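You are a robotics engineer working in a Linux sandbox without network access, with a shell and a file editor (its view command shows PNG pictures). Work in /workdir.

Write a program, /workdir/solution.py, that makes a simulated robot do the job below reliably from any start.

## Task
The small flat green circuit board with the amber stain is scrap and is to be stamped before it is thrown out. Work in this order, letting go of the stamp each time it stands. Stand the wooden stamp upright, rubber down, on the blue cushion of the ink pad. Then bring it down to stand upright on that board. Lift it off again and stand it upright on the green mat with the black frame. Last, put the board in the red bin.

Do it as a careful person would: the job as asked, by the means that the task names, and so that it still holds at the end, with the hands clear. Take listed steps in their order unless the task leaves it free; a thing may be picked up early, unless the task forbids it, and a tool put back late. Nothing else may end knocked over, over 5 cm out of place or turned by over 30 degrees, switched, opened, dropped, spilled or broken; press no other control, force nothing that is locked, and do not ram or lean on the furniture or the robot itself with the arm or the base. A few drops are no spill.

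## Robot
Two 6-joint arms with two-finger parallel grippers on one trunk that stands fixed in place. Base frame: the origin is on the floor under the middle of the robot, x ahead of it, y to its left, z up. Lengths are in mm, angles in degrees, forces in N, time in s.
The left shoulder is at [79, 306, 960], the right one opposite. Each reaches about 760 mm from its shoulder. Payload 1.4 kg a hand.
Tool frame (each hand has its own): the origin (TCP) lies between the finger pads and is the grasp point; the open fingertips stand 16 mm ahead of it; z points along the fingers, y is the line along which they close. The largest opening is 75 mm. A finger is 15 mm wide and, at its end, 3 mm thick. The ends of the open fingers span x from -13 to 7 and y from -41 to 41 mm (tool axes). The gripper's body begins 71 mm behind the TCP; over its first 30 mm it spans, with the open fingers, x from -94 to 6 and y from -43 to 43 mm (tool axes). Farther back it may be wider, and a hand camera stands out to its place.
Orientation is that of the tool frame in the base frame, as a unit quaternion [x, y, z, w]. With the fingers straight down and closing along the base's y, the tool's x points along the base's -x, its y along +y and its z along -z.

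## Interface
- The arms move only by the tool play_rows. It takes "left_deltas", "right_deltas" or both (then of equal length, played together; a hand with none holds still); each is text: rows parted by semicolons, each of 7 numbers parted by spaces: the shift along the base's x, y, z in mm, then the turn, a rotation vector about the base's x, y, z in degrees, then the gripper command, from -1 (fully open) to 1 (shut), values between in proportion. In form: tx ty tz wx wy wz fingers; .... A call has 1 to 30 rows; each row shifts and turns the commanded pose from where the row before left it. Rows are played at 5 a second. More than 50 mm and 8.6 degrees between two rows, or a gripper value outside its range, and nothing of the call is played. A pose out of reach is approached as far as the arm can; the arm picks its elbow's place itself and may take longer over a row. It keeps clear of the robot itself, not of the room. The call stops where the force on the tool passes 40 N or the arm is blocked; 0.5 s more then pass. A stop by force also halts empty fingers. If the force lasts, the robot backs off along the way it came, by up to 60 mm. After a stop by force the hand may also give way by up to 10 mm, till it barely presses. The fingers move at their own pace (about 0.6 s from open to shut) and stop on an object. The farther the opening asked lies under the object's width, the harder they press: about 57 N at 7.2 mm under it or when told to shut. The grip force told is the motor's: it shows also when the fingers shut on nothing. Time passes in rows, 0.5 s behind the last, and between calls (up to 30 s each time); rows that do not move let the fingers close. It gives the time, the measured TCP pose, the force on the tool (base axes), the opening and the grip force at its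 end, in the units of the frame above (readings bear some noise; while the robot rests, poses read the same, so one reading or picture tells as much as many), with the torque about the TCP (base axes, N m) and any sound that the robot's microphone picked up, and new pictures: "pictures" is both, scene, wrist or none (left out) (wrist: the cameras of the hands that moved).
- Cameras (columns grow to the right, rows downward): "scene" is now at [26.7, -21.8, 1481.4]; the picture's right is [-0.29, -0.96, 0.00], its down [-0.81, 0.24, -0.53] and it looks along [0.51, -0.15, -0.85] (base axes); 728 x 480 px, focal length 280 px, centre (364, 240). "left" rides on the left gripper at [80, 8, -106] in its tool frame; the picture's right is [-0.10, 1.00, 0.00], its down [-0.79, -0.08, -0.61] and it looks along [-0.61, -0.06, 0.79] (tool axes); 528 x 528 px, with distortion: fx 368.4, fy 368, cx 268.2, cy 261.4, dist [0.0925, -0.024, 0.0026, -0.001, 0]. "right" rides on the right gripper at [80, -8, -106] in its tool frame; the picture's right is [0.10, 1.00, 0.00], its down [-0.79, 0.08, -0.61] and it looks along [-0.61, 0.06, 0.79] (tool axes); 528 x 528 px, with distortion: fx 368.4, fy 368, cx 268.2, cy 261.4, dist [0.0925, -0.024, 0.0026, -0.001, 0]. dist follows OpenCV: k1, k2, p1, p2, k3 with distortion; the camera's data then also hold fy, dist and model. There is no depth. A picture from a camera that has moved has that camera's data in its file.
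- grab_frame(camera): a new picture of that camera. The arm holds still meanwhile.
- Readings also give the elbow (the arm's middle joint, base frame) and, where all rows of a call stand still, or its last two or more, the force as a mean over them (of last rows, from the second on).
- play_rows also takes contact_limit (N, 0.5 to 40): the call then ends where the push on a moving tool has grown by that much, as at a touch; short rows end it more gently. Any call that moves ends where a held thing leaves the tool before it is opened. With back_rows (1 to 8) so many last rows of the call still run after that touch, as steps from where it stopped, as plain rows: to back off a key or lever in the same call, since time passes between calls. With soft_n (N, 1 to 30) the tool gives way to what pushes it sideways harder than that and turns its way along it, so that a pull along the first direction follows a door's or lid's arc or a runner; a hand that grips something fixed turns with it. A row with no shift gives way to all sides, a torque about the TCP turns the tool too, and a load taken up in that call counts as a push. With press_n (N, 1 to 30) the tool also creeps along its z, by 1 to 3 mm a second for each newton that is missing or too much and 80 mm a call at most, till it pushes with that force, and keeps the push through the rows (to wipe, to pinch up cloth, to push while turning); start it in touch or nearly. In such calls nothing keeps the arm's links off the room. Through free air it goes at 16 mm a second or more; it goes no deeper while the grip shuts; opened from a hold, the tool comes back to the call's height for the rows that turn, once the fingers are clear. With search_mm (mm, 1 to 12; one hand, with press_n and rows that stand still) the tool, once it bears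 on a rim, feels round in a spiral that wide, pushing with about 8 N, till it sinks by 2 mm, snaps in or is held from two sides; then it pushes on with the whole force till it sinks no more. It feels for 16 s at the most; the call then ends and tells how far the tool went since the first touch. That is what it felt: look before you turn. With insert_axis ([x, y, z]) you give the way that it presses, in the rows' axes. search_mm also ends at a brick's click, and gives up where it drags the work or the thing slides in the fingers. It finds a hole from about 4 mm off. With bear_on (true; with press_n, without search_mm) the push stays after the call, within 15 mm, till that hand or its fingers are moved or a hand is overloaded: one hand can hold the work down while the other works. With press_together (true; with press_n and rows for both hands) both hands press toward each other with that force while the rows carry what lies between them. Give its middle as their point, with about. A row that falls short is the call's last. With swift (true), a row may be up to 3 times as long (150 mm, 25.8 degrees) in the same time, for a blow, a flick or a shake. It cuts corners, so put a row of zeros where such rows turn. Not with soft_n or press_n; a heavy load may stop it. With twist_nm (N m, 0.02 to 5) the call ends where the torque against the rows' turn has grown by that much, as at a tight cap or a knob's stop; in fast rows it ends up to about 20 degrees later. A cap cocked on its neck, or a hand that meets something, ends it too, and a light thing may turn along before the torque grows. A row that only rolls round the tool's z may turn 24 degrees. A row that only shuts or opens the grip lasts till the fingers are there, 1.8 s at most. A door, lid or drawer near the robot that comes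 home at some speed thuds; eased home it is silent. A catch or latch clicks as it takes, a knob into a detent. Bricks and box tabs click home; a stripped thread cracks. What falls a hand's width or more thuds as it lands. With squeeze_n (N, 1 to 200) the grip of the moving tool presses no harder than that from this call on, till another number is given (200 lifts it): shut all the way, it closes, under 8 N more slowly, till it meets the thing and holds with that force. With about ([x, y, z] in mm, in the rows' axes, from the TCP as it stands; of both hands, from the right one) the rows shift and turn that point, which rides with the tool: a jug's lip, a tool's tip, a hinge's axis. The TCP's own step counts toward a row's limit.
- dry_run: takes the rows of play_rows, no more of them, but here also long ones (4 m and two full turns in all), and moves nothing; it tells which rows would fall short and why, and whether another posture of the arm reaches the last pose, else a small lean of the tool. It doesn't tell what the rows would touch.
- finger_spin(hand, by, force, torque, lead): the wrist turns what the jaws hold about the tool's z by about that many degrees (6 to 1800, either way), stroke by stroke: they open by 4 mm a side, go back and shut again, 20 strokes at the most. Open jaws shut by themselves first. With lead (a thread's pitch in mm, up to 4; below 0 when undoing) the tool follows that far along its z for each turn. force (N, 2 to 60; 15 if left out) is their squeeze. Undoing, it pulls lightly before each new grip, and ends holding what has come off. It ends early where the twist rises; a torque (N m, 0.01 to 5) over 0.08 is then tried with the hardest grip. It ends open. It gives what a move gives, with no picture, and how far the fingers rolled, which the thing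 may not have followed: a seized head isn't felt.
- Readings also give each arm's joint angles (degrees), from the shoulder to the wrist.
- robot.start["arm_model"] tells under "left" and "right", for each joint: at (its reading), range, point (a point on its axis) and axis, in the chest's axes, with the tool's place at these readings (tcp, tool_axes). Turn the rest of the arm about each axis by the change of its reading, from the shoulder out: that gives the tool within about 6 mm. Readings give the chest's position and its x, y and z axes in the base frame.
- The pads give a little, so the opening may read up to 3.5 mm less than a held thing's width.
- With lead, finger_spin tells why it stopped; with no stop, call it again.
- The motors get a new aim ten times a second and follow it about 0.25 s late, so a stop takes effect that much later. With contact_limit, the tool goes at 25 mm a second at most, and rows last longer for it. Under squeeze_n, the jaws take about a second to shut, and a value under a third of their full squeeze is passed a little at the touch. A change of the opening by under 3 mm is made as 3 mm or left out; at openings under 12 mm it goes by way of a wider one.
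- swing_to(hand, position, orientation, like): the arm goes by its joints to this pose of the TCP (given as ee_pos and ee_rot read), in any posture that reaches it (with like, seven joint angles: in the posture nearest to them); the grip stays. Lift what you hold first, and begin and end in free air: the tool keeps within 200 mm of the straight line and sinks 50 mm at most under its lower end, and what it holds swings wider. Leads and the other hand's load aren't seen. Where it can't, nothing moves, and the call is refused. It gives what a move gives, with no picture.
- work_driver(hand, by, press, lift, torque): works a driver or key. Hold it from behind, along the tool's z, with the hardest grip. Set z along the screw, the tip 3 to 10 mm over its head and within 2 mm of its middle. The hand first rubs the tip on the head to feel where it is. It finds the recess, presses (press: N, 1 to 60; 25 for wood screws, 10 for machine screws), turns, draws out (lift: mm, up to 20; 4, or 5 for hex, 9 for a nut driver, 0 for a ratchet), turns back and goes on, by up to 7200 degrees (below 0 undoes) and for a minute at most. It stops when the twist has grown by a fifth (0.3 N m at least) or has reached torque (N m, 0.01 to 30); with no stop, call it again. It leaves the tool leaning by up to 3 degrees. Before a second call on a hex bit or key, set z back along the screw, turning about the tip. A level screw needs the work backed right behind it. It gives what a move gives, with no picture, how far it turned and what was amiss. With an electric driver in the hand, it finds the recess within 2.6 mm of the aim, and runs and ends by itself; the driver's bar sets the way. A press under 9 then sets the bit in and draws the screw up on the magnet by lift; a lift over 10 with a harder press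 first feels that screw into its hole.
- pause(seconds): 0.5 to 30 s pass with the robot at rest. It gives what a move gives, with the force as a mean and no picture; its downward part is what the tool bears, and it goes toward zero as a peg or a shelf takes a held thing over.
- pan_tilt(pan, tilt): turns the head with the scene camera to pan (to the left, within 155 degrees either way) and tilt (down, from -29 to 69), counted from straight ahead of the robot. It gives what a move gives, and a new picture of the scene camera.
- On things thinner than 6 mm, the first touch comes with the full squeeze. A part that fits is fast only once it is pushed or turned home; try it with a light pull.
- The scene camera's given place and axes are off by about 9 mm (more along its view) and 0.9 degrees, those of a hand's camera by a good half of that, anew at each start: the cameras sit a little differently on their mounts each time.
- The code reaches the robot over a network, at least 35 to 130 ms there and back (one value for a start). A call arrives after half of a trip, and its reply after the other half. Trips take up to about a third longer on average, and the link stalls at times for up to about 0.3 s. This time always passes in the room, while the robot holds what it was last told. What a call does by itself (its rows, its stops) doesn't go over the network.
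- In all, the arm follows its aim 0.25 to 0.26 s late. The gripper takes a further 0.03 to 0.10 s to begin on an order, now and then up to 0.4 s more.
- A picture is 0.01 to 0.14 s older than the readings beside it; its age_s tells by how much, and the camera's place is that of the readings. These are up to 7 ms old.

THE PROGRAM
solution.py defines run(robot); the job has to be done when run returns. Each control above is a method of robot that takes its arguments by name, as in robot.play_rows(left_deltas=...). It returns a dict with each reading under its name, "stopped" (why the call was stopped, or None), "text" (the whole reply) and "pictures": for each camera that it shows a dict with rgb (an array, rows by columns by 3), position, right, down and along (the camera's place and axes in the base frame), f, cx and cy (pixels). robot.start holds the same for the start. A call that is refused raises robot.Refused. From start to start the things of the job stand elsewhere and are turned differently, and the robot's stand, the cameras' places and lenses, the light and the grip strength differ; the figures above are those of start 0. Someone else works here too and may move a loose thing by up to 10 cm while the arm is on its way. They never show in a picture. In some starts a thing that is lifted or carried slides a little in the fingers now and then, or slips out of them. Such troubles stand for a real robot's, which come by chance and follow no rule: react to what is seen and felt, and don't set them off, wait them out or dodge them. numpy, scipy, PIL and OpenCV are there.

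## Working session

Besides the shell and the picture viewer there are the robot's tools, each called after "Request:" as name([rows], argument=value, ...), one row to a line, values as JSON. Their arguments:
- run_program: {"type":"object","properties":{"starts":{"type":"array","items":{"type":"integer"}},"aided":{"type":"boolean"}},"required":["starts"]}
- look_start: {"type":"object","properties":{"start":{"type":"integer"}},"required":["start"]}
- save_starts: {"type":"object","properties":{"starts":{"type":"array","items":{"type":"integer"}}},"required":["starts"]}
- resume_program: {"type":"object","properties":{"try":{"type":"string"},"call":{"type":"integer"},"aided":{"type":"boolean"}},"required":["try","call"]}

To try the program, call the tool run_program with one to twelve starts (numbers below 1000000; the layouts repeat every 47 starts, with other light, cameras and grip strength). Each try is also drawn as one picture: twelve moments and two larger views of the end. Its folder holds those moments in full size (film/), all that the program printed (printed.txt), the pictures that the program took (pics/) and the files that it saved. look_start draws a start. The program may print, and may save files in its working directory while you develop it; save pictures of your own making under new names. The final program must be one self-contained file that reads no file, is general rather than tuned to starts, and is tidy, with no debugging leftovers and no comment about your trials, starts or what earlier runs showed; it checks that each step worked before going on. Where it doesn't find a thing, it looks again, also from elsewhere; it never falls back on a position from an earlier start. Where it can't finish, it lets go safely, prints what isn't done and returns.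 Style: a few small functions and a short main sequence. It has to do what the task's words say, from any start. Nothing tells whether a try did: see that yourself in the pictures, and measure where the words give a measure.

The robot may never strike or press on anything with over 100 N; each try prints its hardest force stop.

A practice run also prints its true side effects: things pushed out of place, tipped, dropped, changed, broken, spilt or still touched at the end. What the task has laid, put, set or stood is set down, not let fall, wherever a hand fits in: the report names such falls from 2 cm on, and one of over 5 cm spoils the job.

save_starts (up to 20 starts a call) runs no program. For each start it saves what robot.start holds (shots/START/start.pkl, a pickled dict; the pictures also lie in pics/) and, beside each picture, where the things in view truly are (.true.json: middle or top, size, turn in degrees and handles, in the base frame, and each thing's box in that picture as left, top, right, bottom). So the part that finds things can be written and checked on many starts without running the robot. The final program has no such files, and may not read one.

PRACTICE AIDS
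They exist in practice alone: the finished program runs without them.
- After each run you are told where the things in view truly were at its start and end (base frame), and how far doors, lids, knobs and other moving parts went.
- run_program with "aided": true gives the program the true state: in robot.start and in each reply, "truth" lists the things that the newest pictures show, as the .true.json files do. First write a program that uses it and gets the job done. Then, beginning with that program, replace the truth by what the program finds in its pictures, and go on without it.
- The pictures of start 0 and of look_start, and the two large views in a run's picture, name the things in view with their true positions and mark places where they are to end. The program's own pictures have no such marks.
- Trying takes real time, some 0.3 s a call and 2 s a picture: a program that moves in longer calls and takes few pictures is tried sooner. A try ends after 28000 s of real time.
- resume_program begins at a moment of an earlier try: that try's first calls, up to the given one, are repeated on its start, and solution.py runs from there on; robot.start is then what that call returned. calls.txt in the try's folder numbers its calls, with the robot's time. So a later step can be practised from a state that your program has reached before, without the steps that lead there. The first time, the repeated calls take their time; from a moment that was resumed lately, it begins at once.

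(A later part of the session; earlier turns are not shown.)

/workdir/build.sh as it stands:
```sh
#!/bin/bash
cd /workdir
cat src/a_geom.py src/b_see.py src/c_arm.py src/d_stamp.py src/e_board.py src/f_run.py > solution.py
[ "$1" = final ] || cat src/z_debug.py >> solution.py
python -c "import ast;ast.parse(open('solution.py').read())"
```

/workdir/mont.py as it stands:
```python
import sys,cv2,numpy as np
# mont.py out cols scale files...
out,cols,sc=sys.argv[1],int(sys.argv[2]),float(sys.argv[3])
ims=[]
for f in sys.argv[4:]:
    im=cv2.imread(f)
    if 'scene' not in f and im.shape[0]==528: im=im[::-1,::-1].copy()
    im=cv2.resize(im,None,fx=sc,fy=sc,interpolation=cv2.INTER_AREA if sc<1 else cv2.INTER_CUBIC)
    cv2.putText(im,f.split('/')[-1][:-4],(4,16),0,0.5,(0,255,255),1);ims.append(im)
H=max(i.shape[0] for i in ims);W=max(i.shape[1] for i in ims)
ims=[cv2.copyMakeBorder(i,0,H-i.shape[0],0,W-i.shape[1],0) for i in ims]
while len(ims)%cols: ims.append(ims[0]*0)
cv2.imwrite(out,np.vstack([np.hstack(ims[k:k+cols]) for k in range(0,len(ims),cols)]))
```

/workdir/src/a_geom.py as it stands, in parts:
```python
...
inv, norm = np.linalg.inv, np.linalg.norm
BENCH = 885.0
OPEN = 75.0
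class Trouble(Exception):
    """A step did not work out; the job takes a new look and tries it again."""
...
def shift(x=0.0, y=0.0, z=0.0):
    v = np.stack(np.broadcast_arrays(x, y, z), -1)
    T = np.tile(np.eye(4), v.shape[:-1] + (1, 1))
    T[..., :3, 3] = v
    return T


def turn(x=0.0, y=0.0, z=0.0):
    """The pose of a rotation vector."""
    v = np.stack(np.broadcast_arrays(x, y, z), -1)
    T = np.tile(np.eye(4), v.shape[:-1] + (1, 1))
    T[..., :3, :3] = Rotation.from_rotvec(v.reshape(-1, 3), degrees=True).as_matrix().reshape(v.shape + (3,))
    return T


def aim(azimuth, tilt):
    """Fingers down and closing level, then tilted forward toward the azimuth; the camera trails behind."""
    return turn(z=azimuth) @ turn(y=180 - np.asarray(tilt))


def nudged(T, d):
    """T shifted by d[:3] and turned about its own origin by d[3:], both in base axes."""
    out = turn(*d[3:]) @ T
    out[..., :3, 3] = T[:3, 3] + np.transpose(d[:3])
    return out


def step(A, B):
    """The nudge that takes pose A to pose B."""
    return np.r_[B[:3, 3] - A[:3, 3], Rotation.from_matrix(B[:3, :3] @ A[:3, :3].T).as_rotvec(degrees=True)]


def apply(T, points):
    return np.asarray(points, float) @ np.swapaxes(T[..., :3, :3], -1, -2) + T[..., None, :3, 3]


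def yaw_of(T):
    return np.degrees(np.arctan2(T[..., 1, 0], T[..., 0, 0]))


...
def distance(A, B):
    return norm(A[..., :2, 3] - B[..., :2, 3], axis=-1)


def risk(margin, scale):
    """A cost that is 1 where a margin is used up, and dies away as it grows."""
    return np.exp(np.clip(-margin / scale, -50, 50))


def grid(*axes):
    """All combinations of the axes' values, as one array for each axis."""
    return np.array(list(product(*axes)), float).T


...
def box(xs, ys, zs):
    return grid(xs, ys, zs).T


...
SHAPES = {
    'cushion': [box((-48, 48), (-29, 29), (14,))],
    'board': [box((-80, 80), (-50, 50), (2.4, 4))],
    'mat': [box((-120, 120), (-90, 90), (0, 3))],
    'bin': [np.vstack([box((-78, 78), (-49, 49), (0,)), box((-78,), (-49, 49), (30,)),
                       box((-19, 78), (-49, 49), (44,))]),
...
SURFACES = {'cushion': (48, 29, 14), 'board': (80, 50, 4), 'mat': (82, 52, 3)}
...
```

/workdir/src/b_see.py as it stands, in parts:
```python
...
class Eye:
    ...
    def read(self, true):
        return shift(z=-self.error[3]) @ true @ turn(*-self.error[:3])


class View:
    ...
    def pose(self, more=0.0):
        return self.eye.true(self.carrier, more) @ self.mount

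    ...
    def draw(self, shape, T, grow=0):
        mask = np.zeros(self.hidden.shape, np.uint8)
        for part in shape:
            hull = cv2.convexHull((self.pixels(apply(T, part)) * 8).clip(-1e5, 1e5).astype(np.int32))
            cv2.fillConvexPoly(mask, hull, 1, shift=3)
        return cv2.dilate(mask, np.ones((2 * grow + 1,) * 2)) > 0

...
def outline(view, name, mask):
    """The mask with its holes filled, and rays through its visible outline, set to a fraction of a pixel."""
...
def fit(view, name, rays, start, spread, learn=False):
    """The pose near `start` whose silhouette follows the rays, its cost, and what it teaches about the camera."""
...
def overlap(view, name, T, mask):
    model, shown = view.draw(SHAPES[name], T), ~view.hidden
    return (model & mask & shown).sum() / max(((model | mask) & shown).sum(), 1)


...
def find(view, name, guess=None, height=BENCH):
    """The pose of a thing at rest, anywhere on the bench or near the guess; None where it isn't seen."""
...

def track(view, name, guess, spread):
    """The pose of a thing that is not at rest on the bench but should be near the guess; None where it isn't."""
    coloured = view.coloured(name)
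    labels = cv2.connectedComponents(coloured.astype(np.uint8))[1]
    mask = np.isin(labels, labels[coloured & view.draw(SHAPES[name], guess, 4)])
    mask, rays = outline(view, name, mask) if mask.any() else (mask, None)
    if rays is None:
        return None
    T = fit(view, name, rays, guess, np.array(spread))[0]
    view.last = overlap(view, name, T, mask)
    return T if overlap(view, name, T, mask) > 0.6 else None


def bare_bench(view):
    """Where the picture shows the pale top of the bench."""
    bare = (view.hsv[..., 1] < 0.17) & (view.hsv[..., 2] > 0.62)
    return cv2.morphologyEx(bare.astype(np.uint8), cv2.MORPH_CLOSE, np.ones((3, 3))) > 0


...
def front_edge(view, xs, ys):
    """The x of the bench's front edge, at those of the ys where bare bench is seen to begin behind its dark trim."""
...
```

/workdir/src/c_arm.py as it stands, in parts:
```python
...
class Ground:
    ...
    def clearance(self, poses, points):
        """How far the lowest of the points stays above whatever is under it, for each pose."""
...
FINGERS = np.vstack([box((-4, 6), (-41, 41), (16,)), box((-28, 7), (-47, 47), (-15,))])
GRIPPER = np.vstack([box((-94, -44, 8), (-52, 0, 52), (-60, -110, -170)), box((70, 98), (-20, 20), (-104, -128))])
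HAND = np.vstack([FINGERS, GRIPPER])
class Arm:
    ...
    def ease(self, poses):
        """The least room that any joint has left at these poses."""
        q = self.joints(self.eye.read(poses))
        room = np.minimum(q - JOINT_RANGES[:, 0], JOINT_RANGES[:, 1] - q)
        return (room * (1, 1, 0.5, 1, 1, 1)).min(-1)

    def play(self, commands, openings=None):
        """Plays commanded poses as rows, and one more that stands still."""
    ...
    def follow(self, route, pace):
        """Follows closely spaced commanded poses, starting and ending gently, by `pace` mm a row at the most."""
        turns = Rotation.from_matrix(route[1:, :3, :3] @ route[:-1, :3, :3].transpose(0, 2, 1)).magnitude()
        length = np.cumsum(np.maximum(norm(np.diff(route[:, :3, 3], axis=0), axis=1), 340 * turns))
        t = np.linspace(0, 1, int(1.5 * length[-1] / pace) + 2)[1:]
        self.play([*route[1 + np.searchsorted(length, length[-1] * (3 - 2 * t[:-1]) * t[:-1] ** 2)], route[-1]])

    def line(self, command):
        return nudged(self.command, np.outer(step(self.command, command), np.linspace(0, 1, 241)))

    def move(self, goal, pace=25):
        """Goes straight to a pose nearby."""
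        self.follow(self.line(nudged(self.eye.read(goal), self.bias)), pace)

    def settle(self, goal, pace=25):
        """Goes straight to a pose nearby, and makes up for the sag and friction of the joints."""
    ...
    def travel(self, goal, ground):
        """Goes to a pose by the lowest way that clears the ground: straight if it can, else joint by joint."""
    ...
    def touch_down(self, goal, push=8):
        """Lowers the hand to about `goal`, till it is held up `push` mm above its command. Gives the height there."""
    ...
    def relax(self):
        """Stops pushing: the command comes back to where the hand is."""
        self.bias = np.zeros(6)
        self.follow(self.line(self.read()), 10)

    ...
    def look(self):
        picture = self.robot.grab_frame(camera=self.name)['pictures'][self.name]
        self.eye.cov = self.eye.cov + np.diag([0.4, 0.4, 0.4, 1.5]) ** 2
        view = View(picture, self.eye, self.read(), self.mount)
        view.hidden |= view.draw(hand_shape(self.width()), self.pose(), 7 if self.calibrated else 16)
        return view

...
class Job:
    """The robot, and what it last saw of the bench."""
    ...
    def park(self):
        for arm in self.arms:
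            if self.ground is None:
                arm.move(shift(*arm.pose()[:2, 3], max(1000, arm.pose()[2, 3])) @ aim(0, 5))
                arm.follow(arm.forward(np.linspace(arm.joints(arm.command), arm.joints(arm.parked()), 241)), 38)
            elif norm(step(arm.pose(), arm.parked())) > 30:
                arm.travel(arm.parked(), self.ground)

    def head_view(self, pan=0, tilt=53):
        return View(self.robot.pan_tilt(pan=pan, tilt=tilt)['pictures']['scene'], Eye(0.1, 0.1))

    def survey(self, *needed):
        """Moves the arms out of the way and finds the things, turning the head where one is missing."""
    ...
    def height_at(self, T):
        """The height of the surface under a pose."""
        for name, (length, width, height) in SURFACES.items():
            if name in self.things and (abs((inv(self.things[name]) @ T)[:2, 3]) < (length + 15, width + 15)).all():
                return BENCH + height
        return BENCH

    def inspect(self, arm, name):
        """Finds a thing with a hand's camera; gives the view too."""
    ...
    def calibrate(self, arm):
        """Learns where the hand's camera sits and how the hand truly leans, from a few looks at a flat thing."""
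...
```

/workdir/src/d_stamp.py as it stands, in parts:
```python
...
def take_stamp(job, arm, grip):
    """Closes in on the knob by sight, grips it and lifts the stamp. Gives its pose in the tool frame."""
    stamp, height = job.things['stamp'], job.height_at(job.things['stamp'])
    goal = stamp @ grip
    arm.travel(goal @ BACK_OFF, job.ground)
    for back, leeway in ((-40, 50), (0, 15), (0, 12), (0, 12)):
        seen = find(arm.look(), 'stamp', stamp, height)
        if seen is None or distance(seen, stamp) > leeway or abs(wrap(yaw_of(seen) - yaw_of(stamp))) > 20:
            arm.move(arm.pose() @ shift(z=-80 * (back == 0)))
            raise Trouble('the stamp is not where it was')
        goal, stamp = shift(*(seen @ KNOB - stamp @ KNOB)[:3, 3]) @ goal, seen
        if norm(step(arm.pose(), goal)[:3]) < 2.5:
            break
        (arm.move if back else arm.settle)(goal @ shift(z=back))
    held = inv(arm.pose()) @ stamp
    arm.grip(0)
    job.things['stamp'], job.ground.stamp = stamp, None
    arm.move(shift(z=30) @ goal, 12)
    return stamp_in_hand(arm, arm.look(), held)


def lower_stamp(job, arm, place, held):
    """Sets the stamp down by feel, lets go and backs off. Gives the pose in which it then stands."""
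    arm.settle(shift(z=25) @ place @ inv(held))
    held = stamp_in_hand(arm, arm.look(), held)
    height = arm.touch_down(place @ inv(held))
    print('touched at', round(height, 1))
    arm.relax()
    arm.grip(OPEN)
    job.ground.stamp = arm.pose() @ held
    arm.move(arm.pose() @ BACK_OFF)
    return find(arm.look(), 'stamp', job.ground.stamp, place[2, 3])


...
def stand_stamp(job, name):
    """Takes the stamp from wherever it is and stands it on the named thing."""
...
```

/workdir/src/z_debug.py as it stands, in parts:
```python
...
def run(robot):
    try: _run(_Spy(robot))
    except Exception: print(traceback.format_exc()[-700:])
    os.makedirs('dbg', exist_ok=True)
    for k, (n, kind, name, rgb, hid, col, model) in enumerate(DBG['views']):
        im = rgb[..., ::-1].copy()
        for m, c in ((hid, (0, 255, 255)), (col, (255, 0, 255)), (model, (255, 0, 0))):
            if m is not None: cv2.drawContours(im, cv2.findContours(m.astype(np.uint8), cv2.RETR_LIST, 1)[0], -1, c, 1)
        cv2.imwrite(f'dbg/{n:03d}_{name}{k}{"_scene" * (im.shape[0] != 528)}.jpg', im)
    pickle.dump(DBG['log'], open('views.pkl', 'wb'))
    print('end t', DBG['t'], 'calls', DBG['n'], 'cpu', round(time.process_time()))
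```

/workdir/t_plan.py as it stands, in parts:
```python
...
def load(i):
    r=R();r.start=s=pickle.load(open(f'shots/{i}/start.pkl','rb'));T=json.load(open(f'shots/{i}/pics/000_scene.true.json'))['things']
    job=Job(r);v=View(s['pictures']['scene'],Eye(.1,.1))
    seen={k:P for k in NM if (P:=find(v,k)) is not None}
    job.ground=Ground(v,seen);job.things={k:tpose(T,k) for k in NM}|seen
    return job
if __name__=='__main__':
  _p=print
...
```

View /workdir/v/a.png

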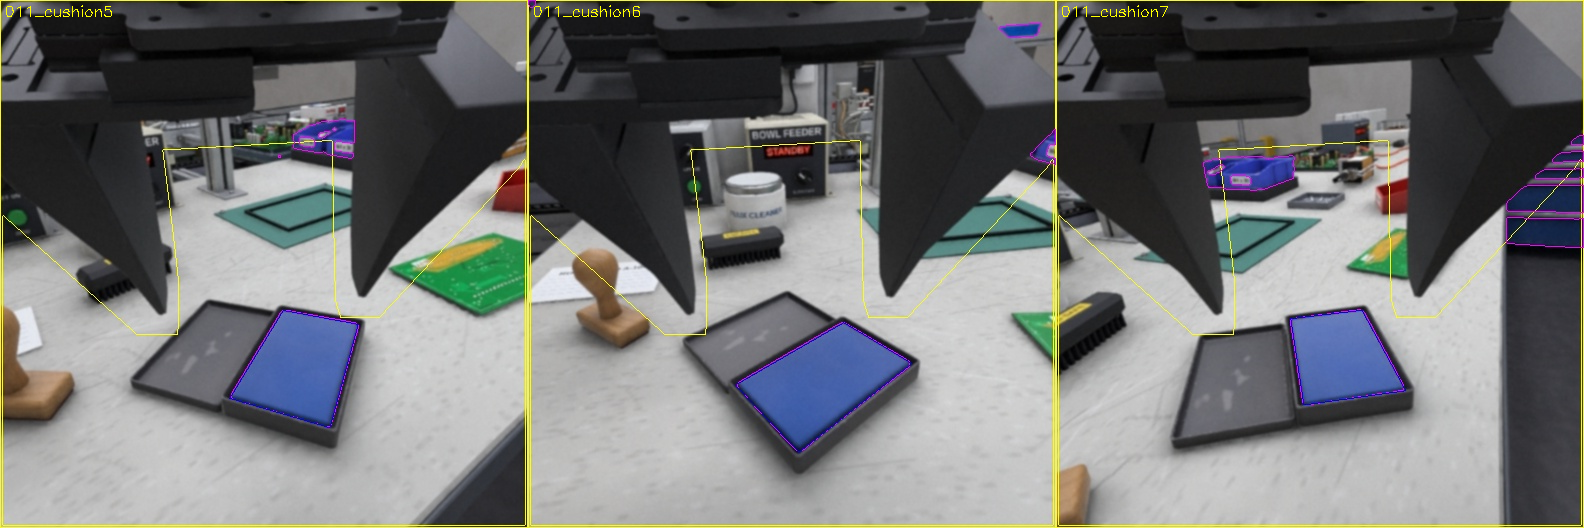

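```bash
cd /workdir; python - <<'EOF'
s=open('src/a_geom.py').read()
s=s.replace("'cushion': [box((-48, 48), (-29, 29), (14,))]","'cushion': [box((-50.2, 50.2), (-31.2, 31.2), (14,))]")
open('src/a_geom.py','w').write(s)
s=open('src/b_see.py').read()
i=s.index('def track(');j=s.index('def bare_bench')
s=s[:i]+'''def track(view, name, guess, spread):
    """The pose of a thing that should be within `spread` of the guess; None where it isn't."""
    coloured, expected = view.coloured(name), view.draw(SHAPES[name], guess)
    labels = cv2.connectedComponents(coloured.astype(np.uint8))[1]
    hits = np.bincount(labels[coloured & expected], minlength=1)
    if hits.max() < 20:
        return None
    mask, rays = outline(view, name, np.isin(labels, np.flatnonzero(hits > 0.1 * hits.max())))
    if rays is None:
        return None
    T = fit(view, name, rays, guess, np.array(spread))[0]
    view.last = overlap(view, name, T, mask)
    return T if overlap(view, name, T, mask) > 0.55 else None


'''+s[j:]
open('src/b_see.py','w').write(s)
s=open('src/d_stamp.py').read()
s=s.replace("stamp, height = job.things['stamp'], job.height_at(job.things['stamp'])","stamp = job.things['stamp']")
s=s.replace("seen = find(arm.look(), 'stamp', stamp, height)","seen = track(arm.look(), 'stamp', stamp, (30, 30, 8, 4, 4, 15))")
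s=s.replace("return find(arm.look(), 'stamp', job.ground.stamp, place[2, 3])","return track(arm.look(), 'stamp', job.ground.stamp, (10, 10, 5, 6, 6, 10))")
open('src/d_stamp.py','w').write(s)
s=open('src/z_debug.py').read()
s=s.replace("except Exception: print(traceback.format_exc()[-700:])","except Trouble as e: print('TROUBLE', e)\n    except Exception: print(traceback.format_exc()[-500:])")
open('src/z_debug.py','w').write(s)
EOF
cat > src/e_board.py <<'EOF'
# ---------------------------------------------------------------- the board

BOARD = box((-80, -40, 0, 40, 80), (-50, 0, 50), (2.4,))
INSET = 16  # the grip lies this far inside both edges of a corner
PITCH = 20  # the hand points down by this much to pick the board up
TIPS = shift(-3, 0, -16)  # from a spot between the fingertips to the TCP
# The board is larger than the bin's floor. It goes in aslant, low corner first, into a corner at the bin's front (-1)
# or back (1): distance from the end wall and from the side wall, pitch and roll; on entering, and when seated.
SLANTS = {-1: ((24, 22, 20, 25), (-1, -2, 16, 18.5)), 1: ((32, 22, 14.5, 31), (7, -2, 11.5, 24))}


def board_grips():
    """Ways to pinch a corner, as the corner's signs, the heading of the fingers and the hand's roll."""
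    return [((sx, sy), np.degrees(np.arctan2(-sy * np.sin(a), -sx * np.cos(a))), roll)
            for sx, sy, a, roll in product((-1, 1), (-1, 1), np.radians(range(-10, 101, 10)), (-90, 90))]


def grip_spot(grip):
    """The pinched spot in the board's frame, its x along the fingers."""
    (sx, sy), heading, _ = grip
    return shift(sx * (80 - INSET), sy * (50 - INSET), 3.2) @ turn(z=heading)


def scoop_poses(grip):
    """Tool poses in the board's frame: in front of the corner, with a finger under it, and with it raised and pinched."""
    spot, hand = grip_spot(grip), aim(0, 90 - PITCH) @ turn(z=grip[2])
    length = apply(inv(spot), BOARD)[:, 0].max()
    return spot @ shift([-45, 11, 11], 0, [18, 16, length * np.sin(np.radians(PITCH)) + 8]) @ hand


def held_board(grip):
    """The pinched board's pose in the tool frame."""
    return inv(grip_spot(grip) @ aim(0, 90) @ turn(z=grip[2]))


def bin_poses(corner, end):
    """Poses of a board held by this corner, in the bin's frame: over the bin, entered, and seated."""
    flip = -end * corner[0]
    side = -flip * corner[1]
    poses = [shift(end * (75.5 - dx), side * (47 - dy), 3) @ turn(y=end * pitch) @ turn(x=-side * roll)
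             @ turn(z=90 - 90 * flip) @ shift(80 * corner[0], 50 * corner[1], -2.4)
             for dx, dy, pitch, roll in SLANTS[end]]
    return np.array([shift(z=60) @ poses[0], *poses])


def bin_risk(job, arm, corner, held):
    """The risk of putting the board in, toward either end of the bin."""
    tools = job.things['bin'] @ np.array([bin_poses(corner, end) for end in SLANTS]) @ inv(held)
    return risk(arm.ease(tools).min(1), 5) + risk(job.ground.clearance(tools, GRIPPER).min(1) + 25, 8)


def scoop_risk(job, arm, boards, grip):
    """The risk of picking the board up with this grip, for each of the board's poses."""
    tools = boards[:, None] @ scoop_poses(grip)
    points = apply(tools[:, 1], HAND)
    gap = job.ground.edge - np.where(points[..., 2] < BENCH + 5, points[..., 0], 0).max(-1)
    room = job.ground.clearance(tools, GRIPPER).min(1)
    return risk(arm.ease(tools).min(1), 5) + risk(gap - 3, 4) + risk(room, 8)


def plan_board(job, arm, board):
    """The grip for picking the board up where it lies, or else (None, where to slide it first)."""
    edge = job.ground.edge
    x, dy, dyaw = grid(range(26, 48, 4), range(-150, 151, 30), range(-60, 61, 10))
    goals = shift(edge + x, board[1, 3] + dy, BENCH) @ turn(z=yaw_of(board) + dyaw)
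    sweep = np.array([nudged(board, np.outer(step(board, goal), (0.3, 0.6, 1))) for goal in goals])
    slide = (risk(x - 20.0, 4) + abs(dy) / 600 + abs(dyaw) / 200 + risk(0.5 * distance(goals, board) + 3 - abs(dyaw), 4)
             + (job.ground.clearance(sweep, BOARD).min(1) < -9) * 0.7)
    boards, grips = np.array([board, *goals]), board_grips()
    costs = np.array([scoop_risk(job, arm, boards, grip) + bin_risk(job, arm, grip[0], held_board(grip)).min()
                      for grip in grips])
    best = (costs[:, 1:].min(0) + slide).argmin()
    print('board plan: here', costs[:, 0].min().round(2), 'there', costs[:, 1 + best].min().round(2), slide[best].round(2),
          'inside', round(board[0, 3] - edge), 'goal', x[best], dy[best], dyaw[best])
    if costs[:, 0].min() < min(costs[:, 1 + best].min() + 0.4, 1.2):
        return grips[costs[:, 0].argmin()], None
    if costs[:, 1 + best].min() > 2:
        raise Trouble('no grip takes the board to the bin')
    return None, goals[best]


def slide_board(job, arm, board, goal):
    """Presses both fingertips on the middle of the board and draws it to the goal."""
    path = nudged(board, np.outer(step(board, goal), np.linspace(0, 1, 5)))
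    azimuth, tilt = grid(range(-90, 91, 10), range(10, 51, 5))
    hands = shift(z=4) @ aim(azimuth - yaw_of(board), tilt) @ TIPS
    tools = path[:, None] @ hands
    inside = apply(tools, FINGERS[:4])[..., 0].min((0, 2)) - job.ground.edge
    hand = hands[(risk(np.minimum(arm.ease(tools).min(0), arm.ease(shift(z=45) @ tools[0])), 5) + risk(inside - 5, 6)
                  + risk(job.ground.clearance(tools, GRIPPER).min(0), 8) + tilt / 200).argmin()]
    arm.travel(shift(z=45) @ board @ hand, job.ground)
    arm.settle(shift(z=30) @ board @ hand)
    seen = find(arm.look(), 'board', board)
    if seen is None or distance(seen, board) > 20:
        raise Trouble('the board is not where it was')
    arm.touch_down(seen @ hand, 9)
    start, pressed = arm.pose(), arm.command
    goal = goal @ inv(board) @ start
    for _ in range(3):
        miss = step(arm.pose(), goal) * (1, 1, 0, 0, 0, 1)
        if abs(miss[0]) > 3:
            arm.follow(arm.line(nudged(arm.command, miss)), 14)
    print('slid', step(start, arm.pose()), 'asked', step(start, goal))
    arm.relax()
    arm.move(shift(z=45) @ arm.pose())
    return arm.pose() @ inv(start) @ shift(z=45 - 45) @ board


def bring_to_edge(job, arm):
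    """Slides the board till a corner juts out over the bench's edge. Gives the grip for that corner."""
    for _ in range(6):
        board, view = job.inspect(arm, 'board')
        edges = front_edge(view, job.ground.edge + np.arange(-55, 75, 0.7), board[1, 3] + np.arange(-160, 160, 4))
        if len(edges) >= 10:
            job.ground.edge = np.median(edges)
        print('edge', len(edges), job.ground.edge)
        grip, goal = plan_board(job, arm, board)
        if grip is not None and len(edges) >= 10:
            return grip
        if len(edges) < 10:
            goal = shift(x=35) @ goal
        moved = slide_board(job, arm, board, goal)
        job.things['board'] = shift(*moved[:2, 3], BENCH) @ turn(z=yaw_of(moved))
    raise Trouble('the board does not come to the edge')


def scoop_board(job, arm, grip):
    """Brings a finger under the jutting corner, raises the corner to the slant of the hand and pinches it."""
    board = job.things['board']
    front, under, raised = scoop_poses(grip)
    arm.travel(shift(z=45) @ board @ front, job.ground)
    seen = find(arm.look(), 'board', board)
    if seen is None or distance(seen, board) > 15:
        raise Trouble('the board is not where it was')
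    arm.settle(seen @ front)
    arm.settle(seen @ under, 12)
    rise = arm.line(nudged(arm.eye.read(seen @ raised), arm.bias))[20::20]
    arm.play(rise, np.linspace(OPEN, 0, len(rise)))
    arm.grip(0)
    held = held_board(grip)
    arm.load = apply(held, BOARD)
    arm.move(shift(40, 0, 40) @ seen @ raised, 15)
    return board_in_hand(job, arm, held)


def board_in_hand(job, arm, held):
    """The board's pose in the tool frame, turned between the pads as the head's camera shows it."""
    seen = track(job.head_view(), 'board', arm.pose() @ held, (25, 25, 5, 3, 3, 20))
    if seen is None:
        raise Trouble('the board is not in the hand')
    print('in hand', step(held, inv(arm.pose()) @ seen))
    return turn(y=step(held, inv(arm.pose()) @ seen)[4]) @ held


def seat_board(job, arm, corner, held):
    """Lowers the board into the bin by feel, slides it home, lets go and backs out."""
    end = list(SLANTS)[bin_risk(job, arm, corner, held).argmin()]
    over, entered, seated = bin_poses(corner, end) @ inv(held)
    arm.travel(job.things['bin'] @ over, job.ground)
    seen = find(arm.look(), 'bin', job.things['bin'])
    frame = job.things['bin'] if seen is None else seen
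    arm.settle(frame @ shift(z=-20) @ over)
    height = arm.touch_down(frame @ entered, 5)
    arm.move(shift(z=height + 3) @ frame @ seated, 8)
    print('end', end, 'heights', height, arm.touch_down(frame @ shift(z=height - 8) @ seated, 5) + height - 8)
    arm.relax()
    arm.grip(16)
    job.head_view()
    arm.move(arm.pose() @ shift(z=-60), 10)


def bin_board(job):
    """Gets the board off the bench by way of the bench's edge, and puts it in the bin."""
    arm = job.arms[1]
    job.survey('board', 'bin')
    job.calibrate(arm)
    job.inspect(arm, 'bin')
    grip = bring_to_edge(job, arm)
    held = scoop_board(job, arm, grip)
    seat_board(job, arm, grip[0], held)


EOF
cat > src/f_run.py <<'EOF'
def run(robot):
    job = Job(robot)
    for name in SURFACES:
        stand_stamp(job, name)
    bin_board(job)
    job.park()
    job.head_view()
EOF
./build.sh
cat > t_plan2.py <<'EOF'
exec(open('t_plan.py').read().split("if __name__")[0])
_p=print
for i in range(int(sys.argv[1]),47,2):
    job=load(i);job.ground.stamp=None;out=[];t0=time.time()
    print=lambda *a:out.append(' '.join(map(str,a[1:])))
    try:
        g,goal=plan_board(job,job.arms[1],job.things['board'])
        g,goal=plan_board(job,job.arms[1],goal)
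        out[-1]=out[-1][:5]+str((g[0],round(g[1]+yaw_of(job.things['board'])*0),g[2]))
    except Exception as e: out.append(repr(e))
    _p(i,' | '.join(out),'%.1fs'%(time.time()-t0))
EOF
(python t_plan2.py 0 > /tmp/p0 2>&1 & python t_plan2.py 1 > /tmp/p1 2>&1; wait); cat /tmp/p0 /tmp/p1 | sort -n | cut -c1-130
```

```text
0 106930010708.63 there 0.09 0.13 inside 145 goal 34.0 0.0 20.0 | 0.09 ((1, 1), -150, -90) 2.4s
1 10402936810.19 there 0.11 0.26 inside 147 goal 38.0 150.0 0.0 | 0.11 ((1, 1), -80, -90) 2.3s
2 21765456.47 there 0.21 0.54 inside 117 goal 26.0 30.0 40.0 | 0.21 ((1, -1), 160, -90) 2.2s
3 1.603579145528593e+20 there 0.07 0.26 inside 227 goal 38.0 0.0 -50.0 | 0.07 ((-1, 1), -30, -90) 2.4s
4 1216827547286610.5 there 0.19 0.03 inside 195 goal 34.0 0.0 0.0 | 0.19 ((-1, 1), -10, -90) 2.3s
5 25431.82 there 0.38 1.08 inside 88 goal 30.0 -150.0 10.0 | 0.38 ((-1, 1), -50, 90) 2.4s
6 2887203.56 there 0.19 0.24 inside 117 goal 34.0 30.0 -30.0 | 0.19 ((-1, 1), 10, -90) 2.4s
7 56503589111.77 there 0.09 0.19 inside 122 goal 34.0 0.0 -30.0 | 0.09 ((-1, 1), -70, -90) 2.2s
8 1240950573961.45 there 0.19 0.93 inside 144 goal 30.0 0.0 30.0 | 0.19 ((1, 1), -130, -90) 2.3s
9 278235669.28 there 0.1 0.37 inside 110 goal 38.0 90.0 -40.0 | 0.1 t((-1, 1), -50, -90) 2.4s
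10 565537009483.12 there 0.22 0.23 inside 165 goal 34.0 0.0 -40.0 | 0.22 ((-1, 1), 10, -90) 2.3s
11 165.99 there 0.04 0.01 inside 77 goal 38.0 0.0 0.0 | 0.04 ((-1, 1), -30, -90) 2.4s
12 6427213942142429.0 there 0.06 0.03 inside 202 goal 34.0 0.0 0.0 | 0.06 ((-1, 1), -20, -90) 2.5s
13 4.1718322261104036e+18 there 0.07 0.13 inside 210 goal 34.0 0.0 20.0 | 0.07 ((1, 1), -140, -90) 2.5s
14 1646.46 there 0.09 0.03 inside 81 goal 34.0 0.0 0.0 | 0.09 ((-1, 1), 0, -90) 2.4s
15 35628128310008.74 there 0.25 0.03 inside 179 goal 34.0 0.0 0.0 | 0.25 ((-1, 1), 0, -90) 2.2s
16 95121.98 there 0.19 0.29 inside 76 goal 30.0 60.0 -20.0 | 0.19 ((-1, 1), -70, -90) 2.4s
17 1562848046457024.8 there 0.2 0.32 inside 164 goal 38.0 30.0 -50.0 | 0.2 t((-1, 1), -60, -90) 2.3s
18 41635.93 there 0.12 0.43 inside 78 goal 34.0 -120.0 40.0 | 0.12 ((1, 1), -140, -90) 2.0s
19 9822537722.89 there 0.12 0.01 inside 152 goal 38.0 0.0 0.0 | 0.12 ((1, 1), -180, -90) 2.5s
20 21045239223236.63 there 0.06 0.21 inside 179 goal 38.0 0.0 -40.0 | 0.06 ((-1, -1), 60, -90) 2.5s
21 422334.09 there 0.18 0.27 inside 109 goal 34.0 30.0 -30.0 | 0.18 ((-1, -1), 50, -90) 2.4s
22 1.4914942472705235e+20 there 0.09 0.13 inside 226 goal 30.0 0.0 10.0 | 0.09 ((1, 1), -110, -90) 2.2s
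23 1389299847444681.2 there 0.08 0.18 inside 163 goal 34.0 0.0 30.0 | 0.08 ((1, 1), -100, -90) 2.3s
24 89.77 there 0.1 0.01 inside 77 goal 38.0 0.0 0.0 | 0.1 t((1, 1), -170, -90) 2.7s
25 641003226864828.1 there 0.08 0.01 inside 190 goal 38.0 0.0 0.0 | 0.08 ((1, 1), -140, -90) 2.4s
26 63082089569.23 there 0.06 0.08 inside 156 goal 34.0 0.0 10.0 | 0.06 ((-1, 1), -30, -90) 2.7s
27 17008734932602.45 there 0.05 0.31 inside 176 goal 38.0 60.0 -40.0 | 0.05 ((-1, -1), 40, -90) 2.5s
28 3.624185351801686e+18 there 0.1 0.33 inside 214 goal 34.0 0.0 -60.0 | 0.1 t((-1, 1), -80, -90) 2.5s
29 935219031.04 there 0.09 0.06 inside 143 goal 38.0 0.0 -10.0 | 0.09 ((1, 1), -160, -90) 2.4s
30 1531955269879.69 there 0.07 0.33 inside 172 goal 34.0 30.0 -50.0 | 0.07 ((-1, -1), 50, -90) 2.4s
31 6125714164.37 there 0.09 0.41 inside 145 goal 38.0 90.0 -50.0 | 0.09 ((-1, -1), 50, -90) 2.3s
32 183.68 there 0.11 0.13 inside 73 goal 38.0 -30.0 10.0 | 0.11 ((-1, 1), -30, -90) 2.4s
33 14291604006158.85 there 0.19 0.08 inside 167 goal 30.0 0.0 0.0 | 0.19 ((-1, 1), -80, -90) 2.5s
34 3444045.13 there 0.07 0.03 inside 115 goal 34.0 0.0 0.0 | 0.07 ((-1, 1), -20, -90) 2.1s
35 299279.0 there 0.15 0.56 inside 111 goal 34.0 120.0 -60.0 | 0.15 ((-1, -1), 50, -90) 2.2s
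36 1.931914661222332e+16 there 0.07 0.28 inside 189 goal 34.0 0.0 50.0 | 0.07 ((1, 1), -140, -90) 1.5s
37 5881.19 there 0.06 0.03 inside 85 goal 34.0 0.0 0.0 | 0.06 ((-1, 1), -20, -90) 2.3s
38 7879210.33 there 0.05 0.01 inside 123 goal 38.0 0.0 0.0 | 0.05 ((-1, 1), -20, -90) 2.3s
39 7.805677952683774e+16 there 0.08 0.11 inside 212 goal 38.0 0.0 -20.0 | 0.08 ((-1, -1), 20, -90) 2.2s
40 3265.44 there 0.13 0.08 inside 85 goal 38.0 0.0 -10.0 | 0.13 ((-1, 1), 0, -90) 2.4s
41 5451134045125910.0 there 0.1 0.06 inside 202 goal 38.0 0.0 -10.0 | 0.1 t((-1, -1), 0, -90) 2.2s
42 158193790.51 there 0.05 0.08 inside 123 goal 34.0 0.0 -10.0 | 0.05 ((-1, 1), -50, -90) 2.3s
43 26670634.04 there 0.25 0.03 inside 122 goal 34.0 0.0 0.0 | 0.25 ((-1, 1), -10, -90) 2.2s
44 29711298.57 there 0.24 0.13 inside 121 goal 34.0 60.0 0.0 | 0.24 ((-1, 1), -20, 90) 2.2s
45 20726.86 there 0.04 0.1 inside 81 goal 34.0 0.0 10.0 | 0.04 ((1, 1), -100, -90) 2.4s
46 5.1056756480502195e+17 there 0.11 0.31 inside 215 goal 38.0 0.0 60.0 | 0.11 ((1, -1), 150, -90) 2.1s
```

```bash
cd /workdir; cat > mode_board.py <<'EOF'
def _run(robot):
    job = Job(robot)
    bin_board(job)
    job.park()
    job.head_view()
EOF
./build.sh; cat mode_board.py >> solution.py
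```

```text
(no output)
```

Request:
run_program(starts=[0,10], aided=true)

```text
start 0: the program ran to its end; ended at 85 s after 46 calls; force stops 0; side effects: none; picture: runs/013_start0/film.png
truly, at the start (base frame, mm): rubber stamp middle [509.0, 148.0, 924.0], turned -29.0 degrees; ink pad top [441.0, 44.0, 899.0], turned -103.0 degrees; freshly soldered board middle [457.0, -162.0, 887.0], turned 110.0 degrees; cleaning jig middle [690.0, -200.0, 889.0], turned -90.0 degrees; red reject bin middle [434.0, -469.0, 907.0], turned 87.0 degrees; route card middle [620.0, 250.0, 886.0], turned -90.0 degrees; grey screw dish middle [660.0, -430.0, 892.0], turned -90.0 degrees; ink pad middle [476.0, 36.0, 893.0], turned -103.0 degrees; hexagon socket middle [655.0, -531.0, 916.0], turned to 0.0 degrees (shut 0.0, open 360.0); driver spindle middle [655.0, -555.0, 916.0], slid to -0.0 (shut 0.0, open 8.0); antistatic brush middle [597.0, 30.0, 902.0], turned -80.0 degrees
truly, at the end (base frame, mm): rubber stamp middle [509.0, 148.0, 924.0], turned -29.0 degrees; ink pad top [441.0, 44.0, 899.0], turned -103.0 degrees; freshly soldered board middle [352.0, -160.0, 887.0], turned 124.0 degrees; cleaning jig middle [690.0, -200.0, 889.0], turned -90.0 degrees; red reject bin top [434.0, -470.0, 888.0], turned 87.0 degrees; ink pad middle [476.0, 36.0, 893.0], turned -103.0 degrees; antistatic brush middle [597.0, 30.0, 902.0], turned -80.0 degrees; red reject bin middle [434.0, -469.0, 907.0], turned 87.0 degrees
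truly, parts that move: hexagon socket turns from 0 (shut) to 360 (open) degrees: 0 at the start, 0 to 0 on the way, 0 at the end; driver spindle slides from 0 (shut) to 8 (open) mm: -0 at the start, -0 to -0 on the way, -0 at the end; feed rate dial turns from -45 (shut) to 45 (open) degrees: -45 at the start, -45 to -45 on the way, -45 at the end; bowl feeder switch turns from -12 (shut) to 12 (open) degrees: -12 at the start, -12 to -12 on the way, -12 at the end
edge 0 326.0
board plan: here 12257623213.17 there 0.09 0.11 inside 138 goal 38.0 0.0 20.0
slid [-62.9   2.7   0.4   1.9  -6.5  20.1] asked [-64.3   0.1  -0.   -0.   -0.2  20. ]
edge 37 324.7000000000002
board plan: here 1663.24 there 0.09 0.03 inside 79 goal 34.0 0.0 0.0
slid [-44.6   0.7  -1.    0.2  -5.1   0.3] asked [-44.6  -0.    0.1   0.1   0.    0. ]
edge 30 317.1000000000004
board plan: here 0.14 there 0.08 0.09 inside 40 goal 34.0 -30.0 0.0
TROUBLE the board is not where it was
end t 84.8 calls 46 cpu 11

start 10: the program ran to its end; ended at 138 s after 74 calls; force stops 0; side effects: none; picture: runs/013_start10/film.png
truly, at the start (base frame, mm): rubber stamp middle [469.0, 357.0, 924.0], turned 63.0 degrees; ink pad top [507.0, 169.0, 899.0], turned -4.0 degrees; freshly soldered board middle [478.0, -90.0, 887.0], turned -140.0 degrees; cleaning jig middle [690.0, -100.0, 889.0], turned -90.0 degrees; red reject bin middle [476.0, -476.0, 907.0], turned 99.0 degrees; ink pad middle [510.0, 205.0, 893.0], turned -4.0 degrees; route card middle [620.0, 350.0, 886.0], turned -90.0 degrees; hexagon socket middle [655.0, -431.0, 916.0], turned to 0.0 degrees (shut 0.0, open 360.0); grey screw dish middle [660.0, -330.0, 892.0], turned -90.0 degrees; driver spindle middle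 [655.0, -455.0, 916.0], slid to -0.0 (shut 0.0, open 8.0); amber standoff driver middle [673.0, -570.0, 913.0], turned -180.0 degrees; antistatic brush middle [640.0, 93.0, 902.0], turned -80.0 degrees
truly, at the end (base frame, mm): rubber stamp middle [469.0, 357.0, 924.0], turned 63.0 degrees; ink pad top [507.0, 169.0, 899.0], turned -4.0 degrees; freshly soldered board middle [463.0, -478.0, 925.0], turned 101.0 degrees; cleaning jig middle [690.0, -100.0, 889.0], turned -90.0 degrees; red reject bin top [461.0, -482.0, 888.0], turned 101.0 degrees; red reject bin middle [461.0, -481.0, 907.0], turned 101.0 degrees
truly, parts that move: hexagon socket turns from 0 (shut) to 360 (open) degrees: 0 at the start, 0 to 0 on the way, 0 at the end; driver spindle slides from 0 (shut) to 8 (open) mm: -0 at the start, -0 to -0 on the way, -0 at the end; feed rate dial turns from -45 (shut) to 45 (open) degrees: -45 at the start, -45 to -45 on the way, -45 at the end; bowl feeder switch turns from -12 (shut) to 12 (open) degrees: -12 at the start, -12 to -12 on the way, -12 at the end
edge 0 320.0
board plan: here 136870170909.33 there 0.17 0.16 inside 159 goal 38.0 0.0 -30.0
slid [-87.7  -0.4  -0.3   1.7  -2.8 -30. ] asked [-85.2  -0.5  -0.   -0.2  -0.  -30. ]
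edge 30 319.0500000000002
board plan: here 443.54 there 0.14 0.06 inside 79 goal 38.0 30.0 0.0
slid [-38.7  31.9   0.9   0.5  -3.1   0.3] asked [-40.6  30.    0.    0.   -0.1   0. ]
edge 33 324.75000000000045
board plan: here 0.11 there 0.08 0.07 inside 39 goal 38.0 30.0 0.0
in hand [ 3.5  7.4  0.  -2.5  8.1  8.1]
end -1 heights 6.043282404071078 11.056632503312585
end t 138.3 calls 74 cpu 13
```

```bash
cd /workdir; for s in 0 10; do grep '^  ' runs/013_start$s/log.txt | cut -c1-150 | tail -n +6; echo; done; ls runs/013_start10/film; python mont.py v/a.png 3 0.75 $(ls runs/013_start0/dbg/*board* | tail -1) $(ls runs/013_start10/dbg/* | tail -3) $(ls runs/013_start10/pics/*scene.png | tail -2)
```

```text
  13 find bin hand ov 0.98 [ 436.5 -463.4  884.6] yaw 90 lean 0.1 err [2.4 9.1] 3 true z 885.0 tilt 0 [-3.6 -3.8  3.6  7. ]
  15 find board hand ov 0.98 [ 463.6 -163.1  885. ] yaw 113 lean 0.2 err [ 6.6 -1.1] 3 true z 885.0 tilt 0 [-2.9 -3.9  3.9  5. ]
  19 find board hand ov 0.97 [ 464.1 -165.2  885.2] yaw 111 lean 0.3 err [ 7.1 -3.2] 1 true z 885.0 tilt 0 [-1.3 -3.8  5.7  3.4]
  30 find board hand ov 0.98 [ 403.3 -168.8  884.9] yaw 124 lean 0.1 err [ 9.3 -6.8] 0 true z 885.0 tilt 0 [-1.6 -3.9  6.1  4.2]
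  34 find board hand ov 0.98 [ 400.2 -170.   885.1] yaw 126 lean 0.2 err [ 6.2 -8. ] 2 true z 885.0 tilt 0 [-2.9 -3.3  4.3  2.6]
  44 find board hand ov 0.98 [ 357.2 -162.7  884.9] yaw 126 lean 0.2 err [ 5.2 -2.7] 2 true z 885.0 tilt 0 [-2.3 -4.   3.8  3.3]
  46 find board hand ov 0.88 [ 394.1 -139.2  885.8] yaw 127 lean 0.2 err [42.1 20.8] 3 true z 885.0 tilt 0 [-3.5 -4.2  8.2 -5.1]

  13 find bin hand ov 0.98 [ 481.6 -482.6  885. ] yaw 99 lean 0.3 err [ 5.  -3.2] 0 true z 885.0 tilt 0 [ 0.1  2.  -2.4 -0.7]
  15 find board hand ov 0.99 [479.1 -81.7 885. ] yaw 40 lean 0.2 err [1.1 8.3] 0 true z 885.0 tilt 0 [ 0.6  1.9 -2.6 -1.2]
  19 find board hand ov 0.95 [479.7 -82.6 885.1] yaw 40 lean 0.2 err [1.7 7.4] 0 true z 885.0 tilt 0 [ 0.9  1.9 -2.7 -1.7]
  30 find board hand ov 0.99 [397.6 -83.3 885. ] yaw 13 lean 0.1 err [1.6 6.7] -0 true z 885.0 tilt 0 [ 1.3  1.5 -2.4 -1.7]
  36 find board hand ov 0.88 [404.  -89.2 884.3] yaw 11 lean 0.2 err [8.  0.8] -2 true z 885.0 tilt 0 [3.4 2.1 0.  6.2]
  45 find board hand ov 0.99 [364.  -58.  885.5] yaw 9 lean 0.1 err [2. 3.] -4 true z 885.0 tilt 0 [3.4 2.7 0.8 0.7]
  47 find board hand ov 0.82 [364.6 -50.  885.2] yaw 22 lean 0.1 err [ 2.6 11. ] 9 true z 885.0 tilt 0 [  0.1   3.5 -12.8   4.2]
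  55 track board head ov 0.90 [406.9 -52.  943. ] yaw 13 lean 24.4 err [4.9 9. ] 0 true z 905.0 tilt 23 
  57 find bin hand ov 0.96 [ 463.6 -491.   885.1] yaw 98 lean 0.4 err [-12.9 -11.5] -1 true z 885.0 tilt 0 [ -0.2   4.  -12.5   2.7]

00_0s.png
01_12s.png
02_21s.png
03_41s.png
04_54s.png
05_67s.png
06_79s.png
07_95s.png
08_104s.png
09_124s.png
10_137s.png
11_138s.png
```

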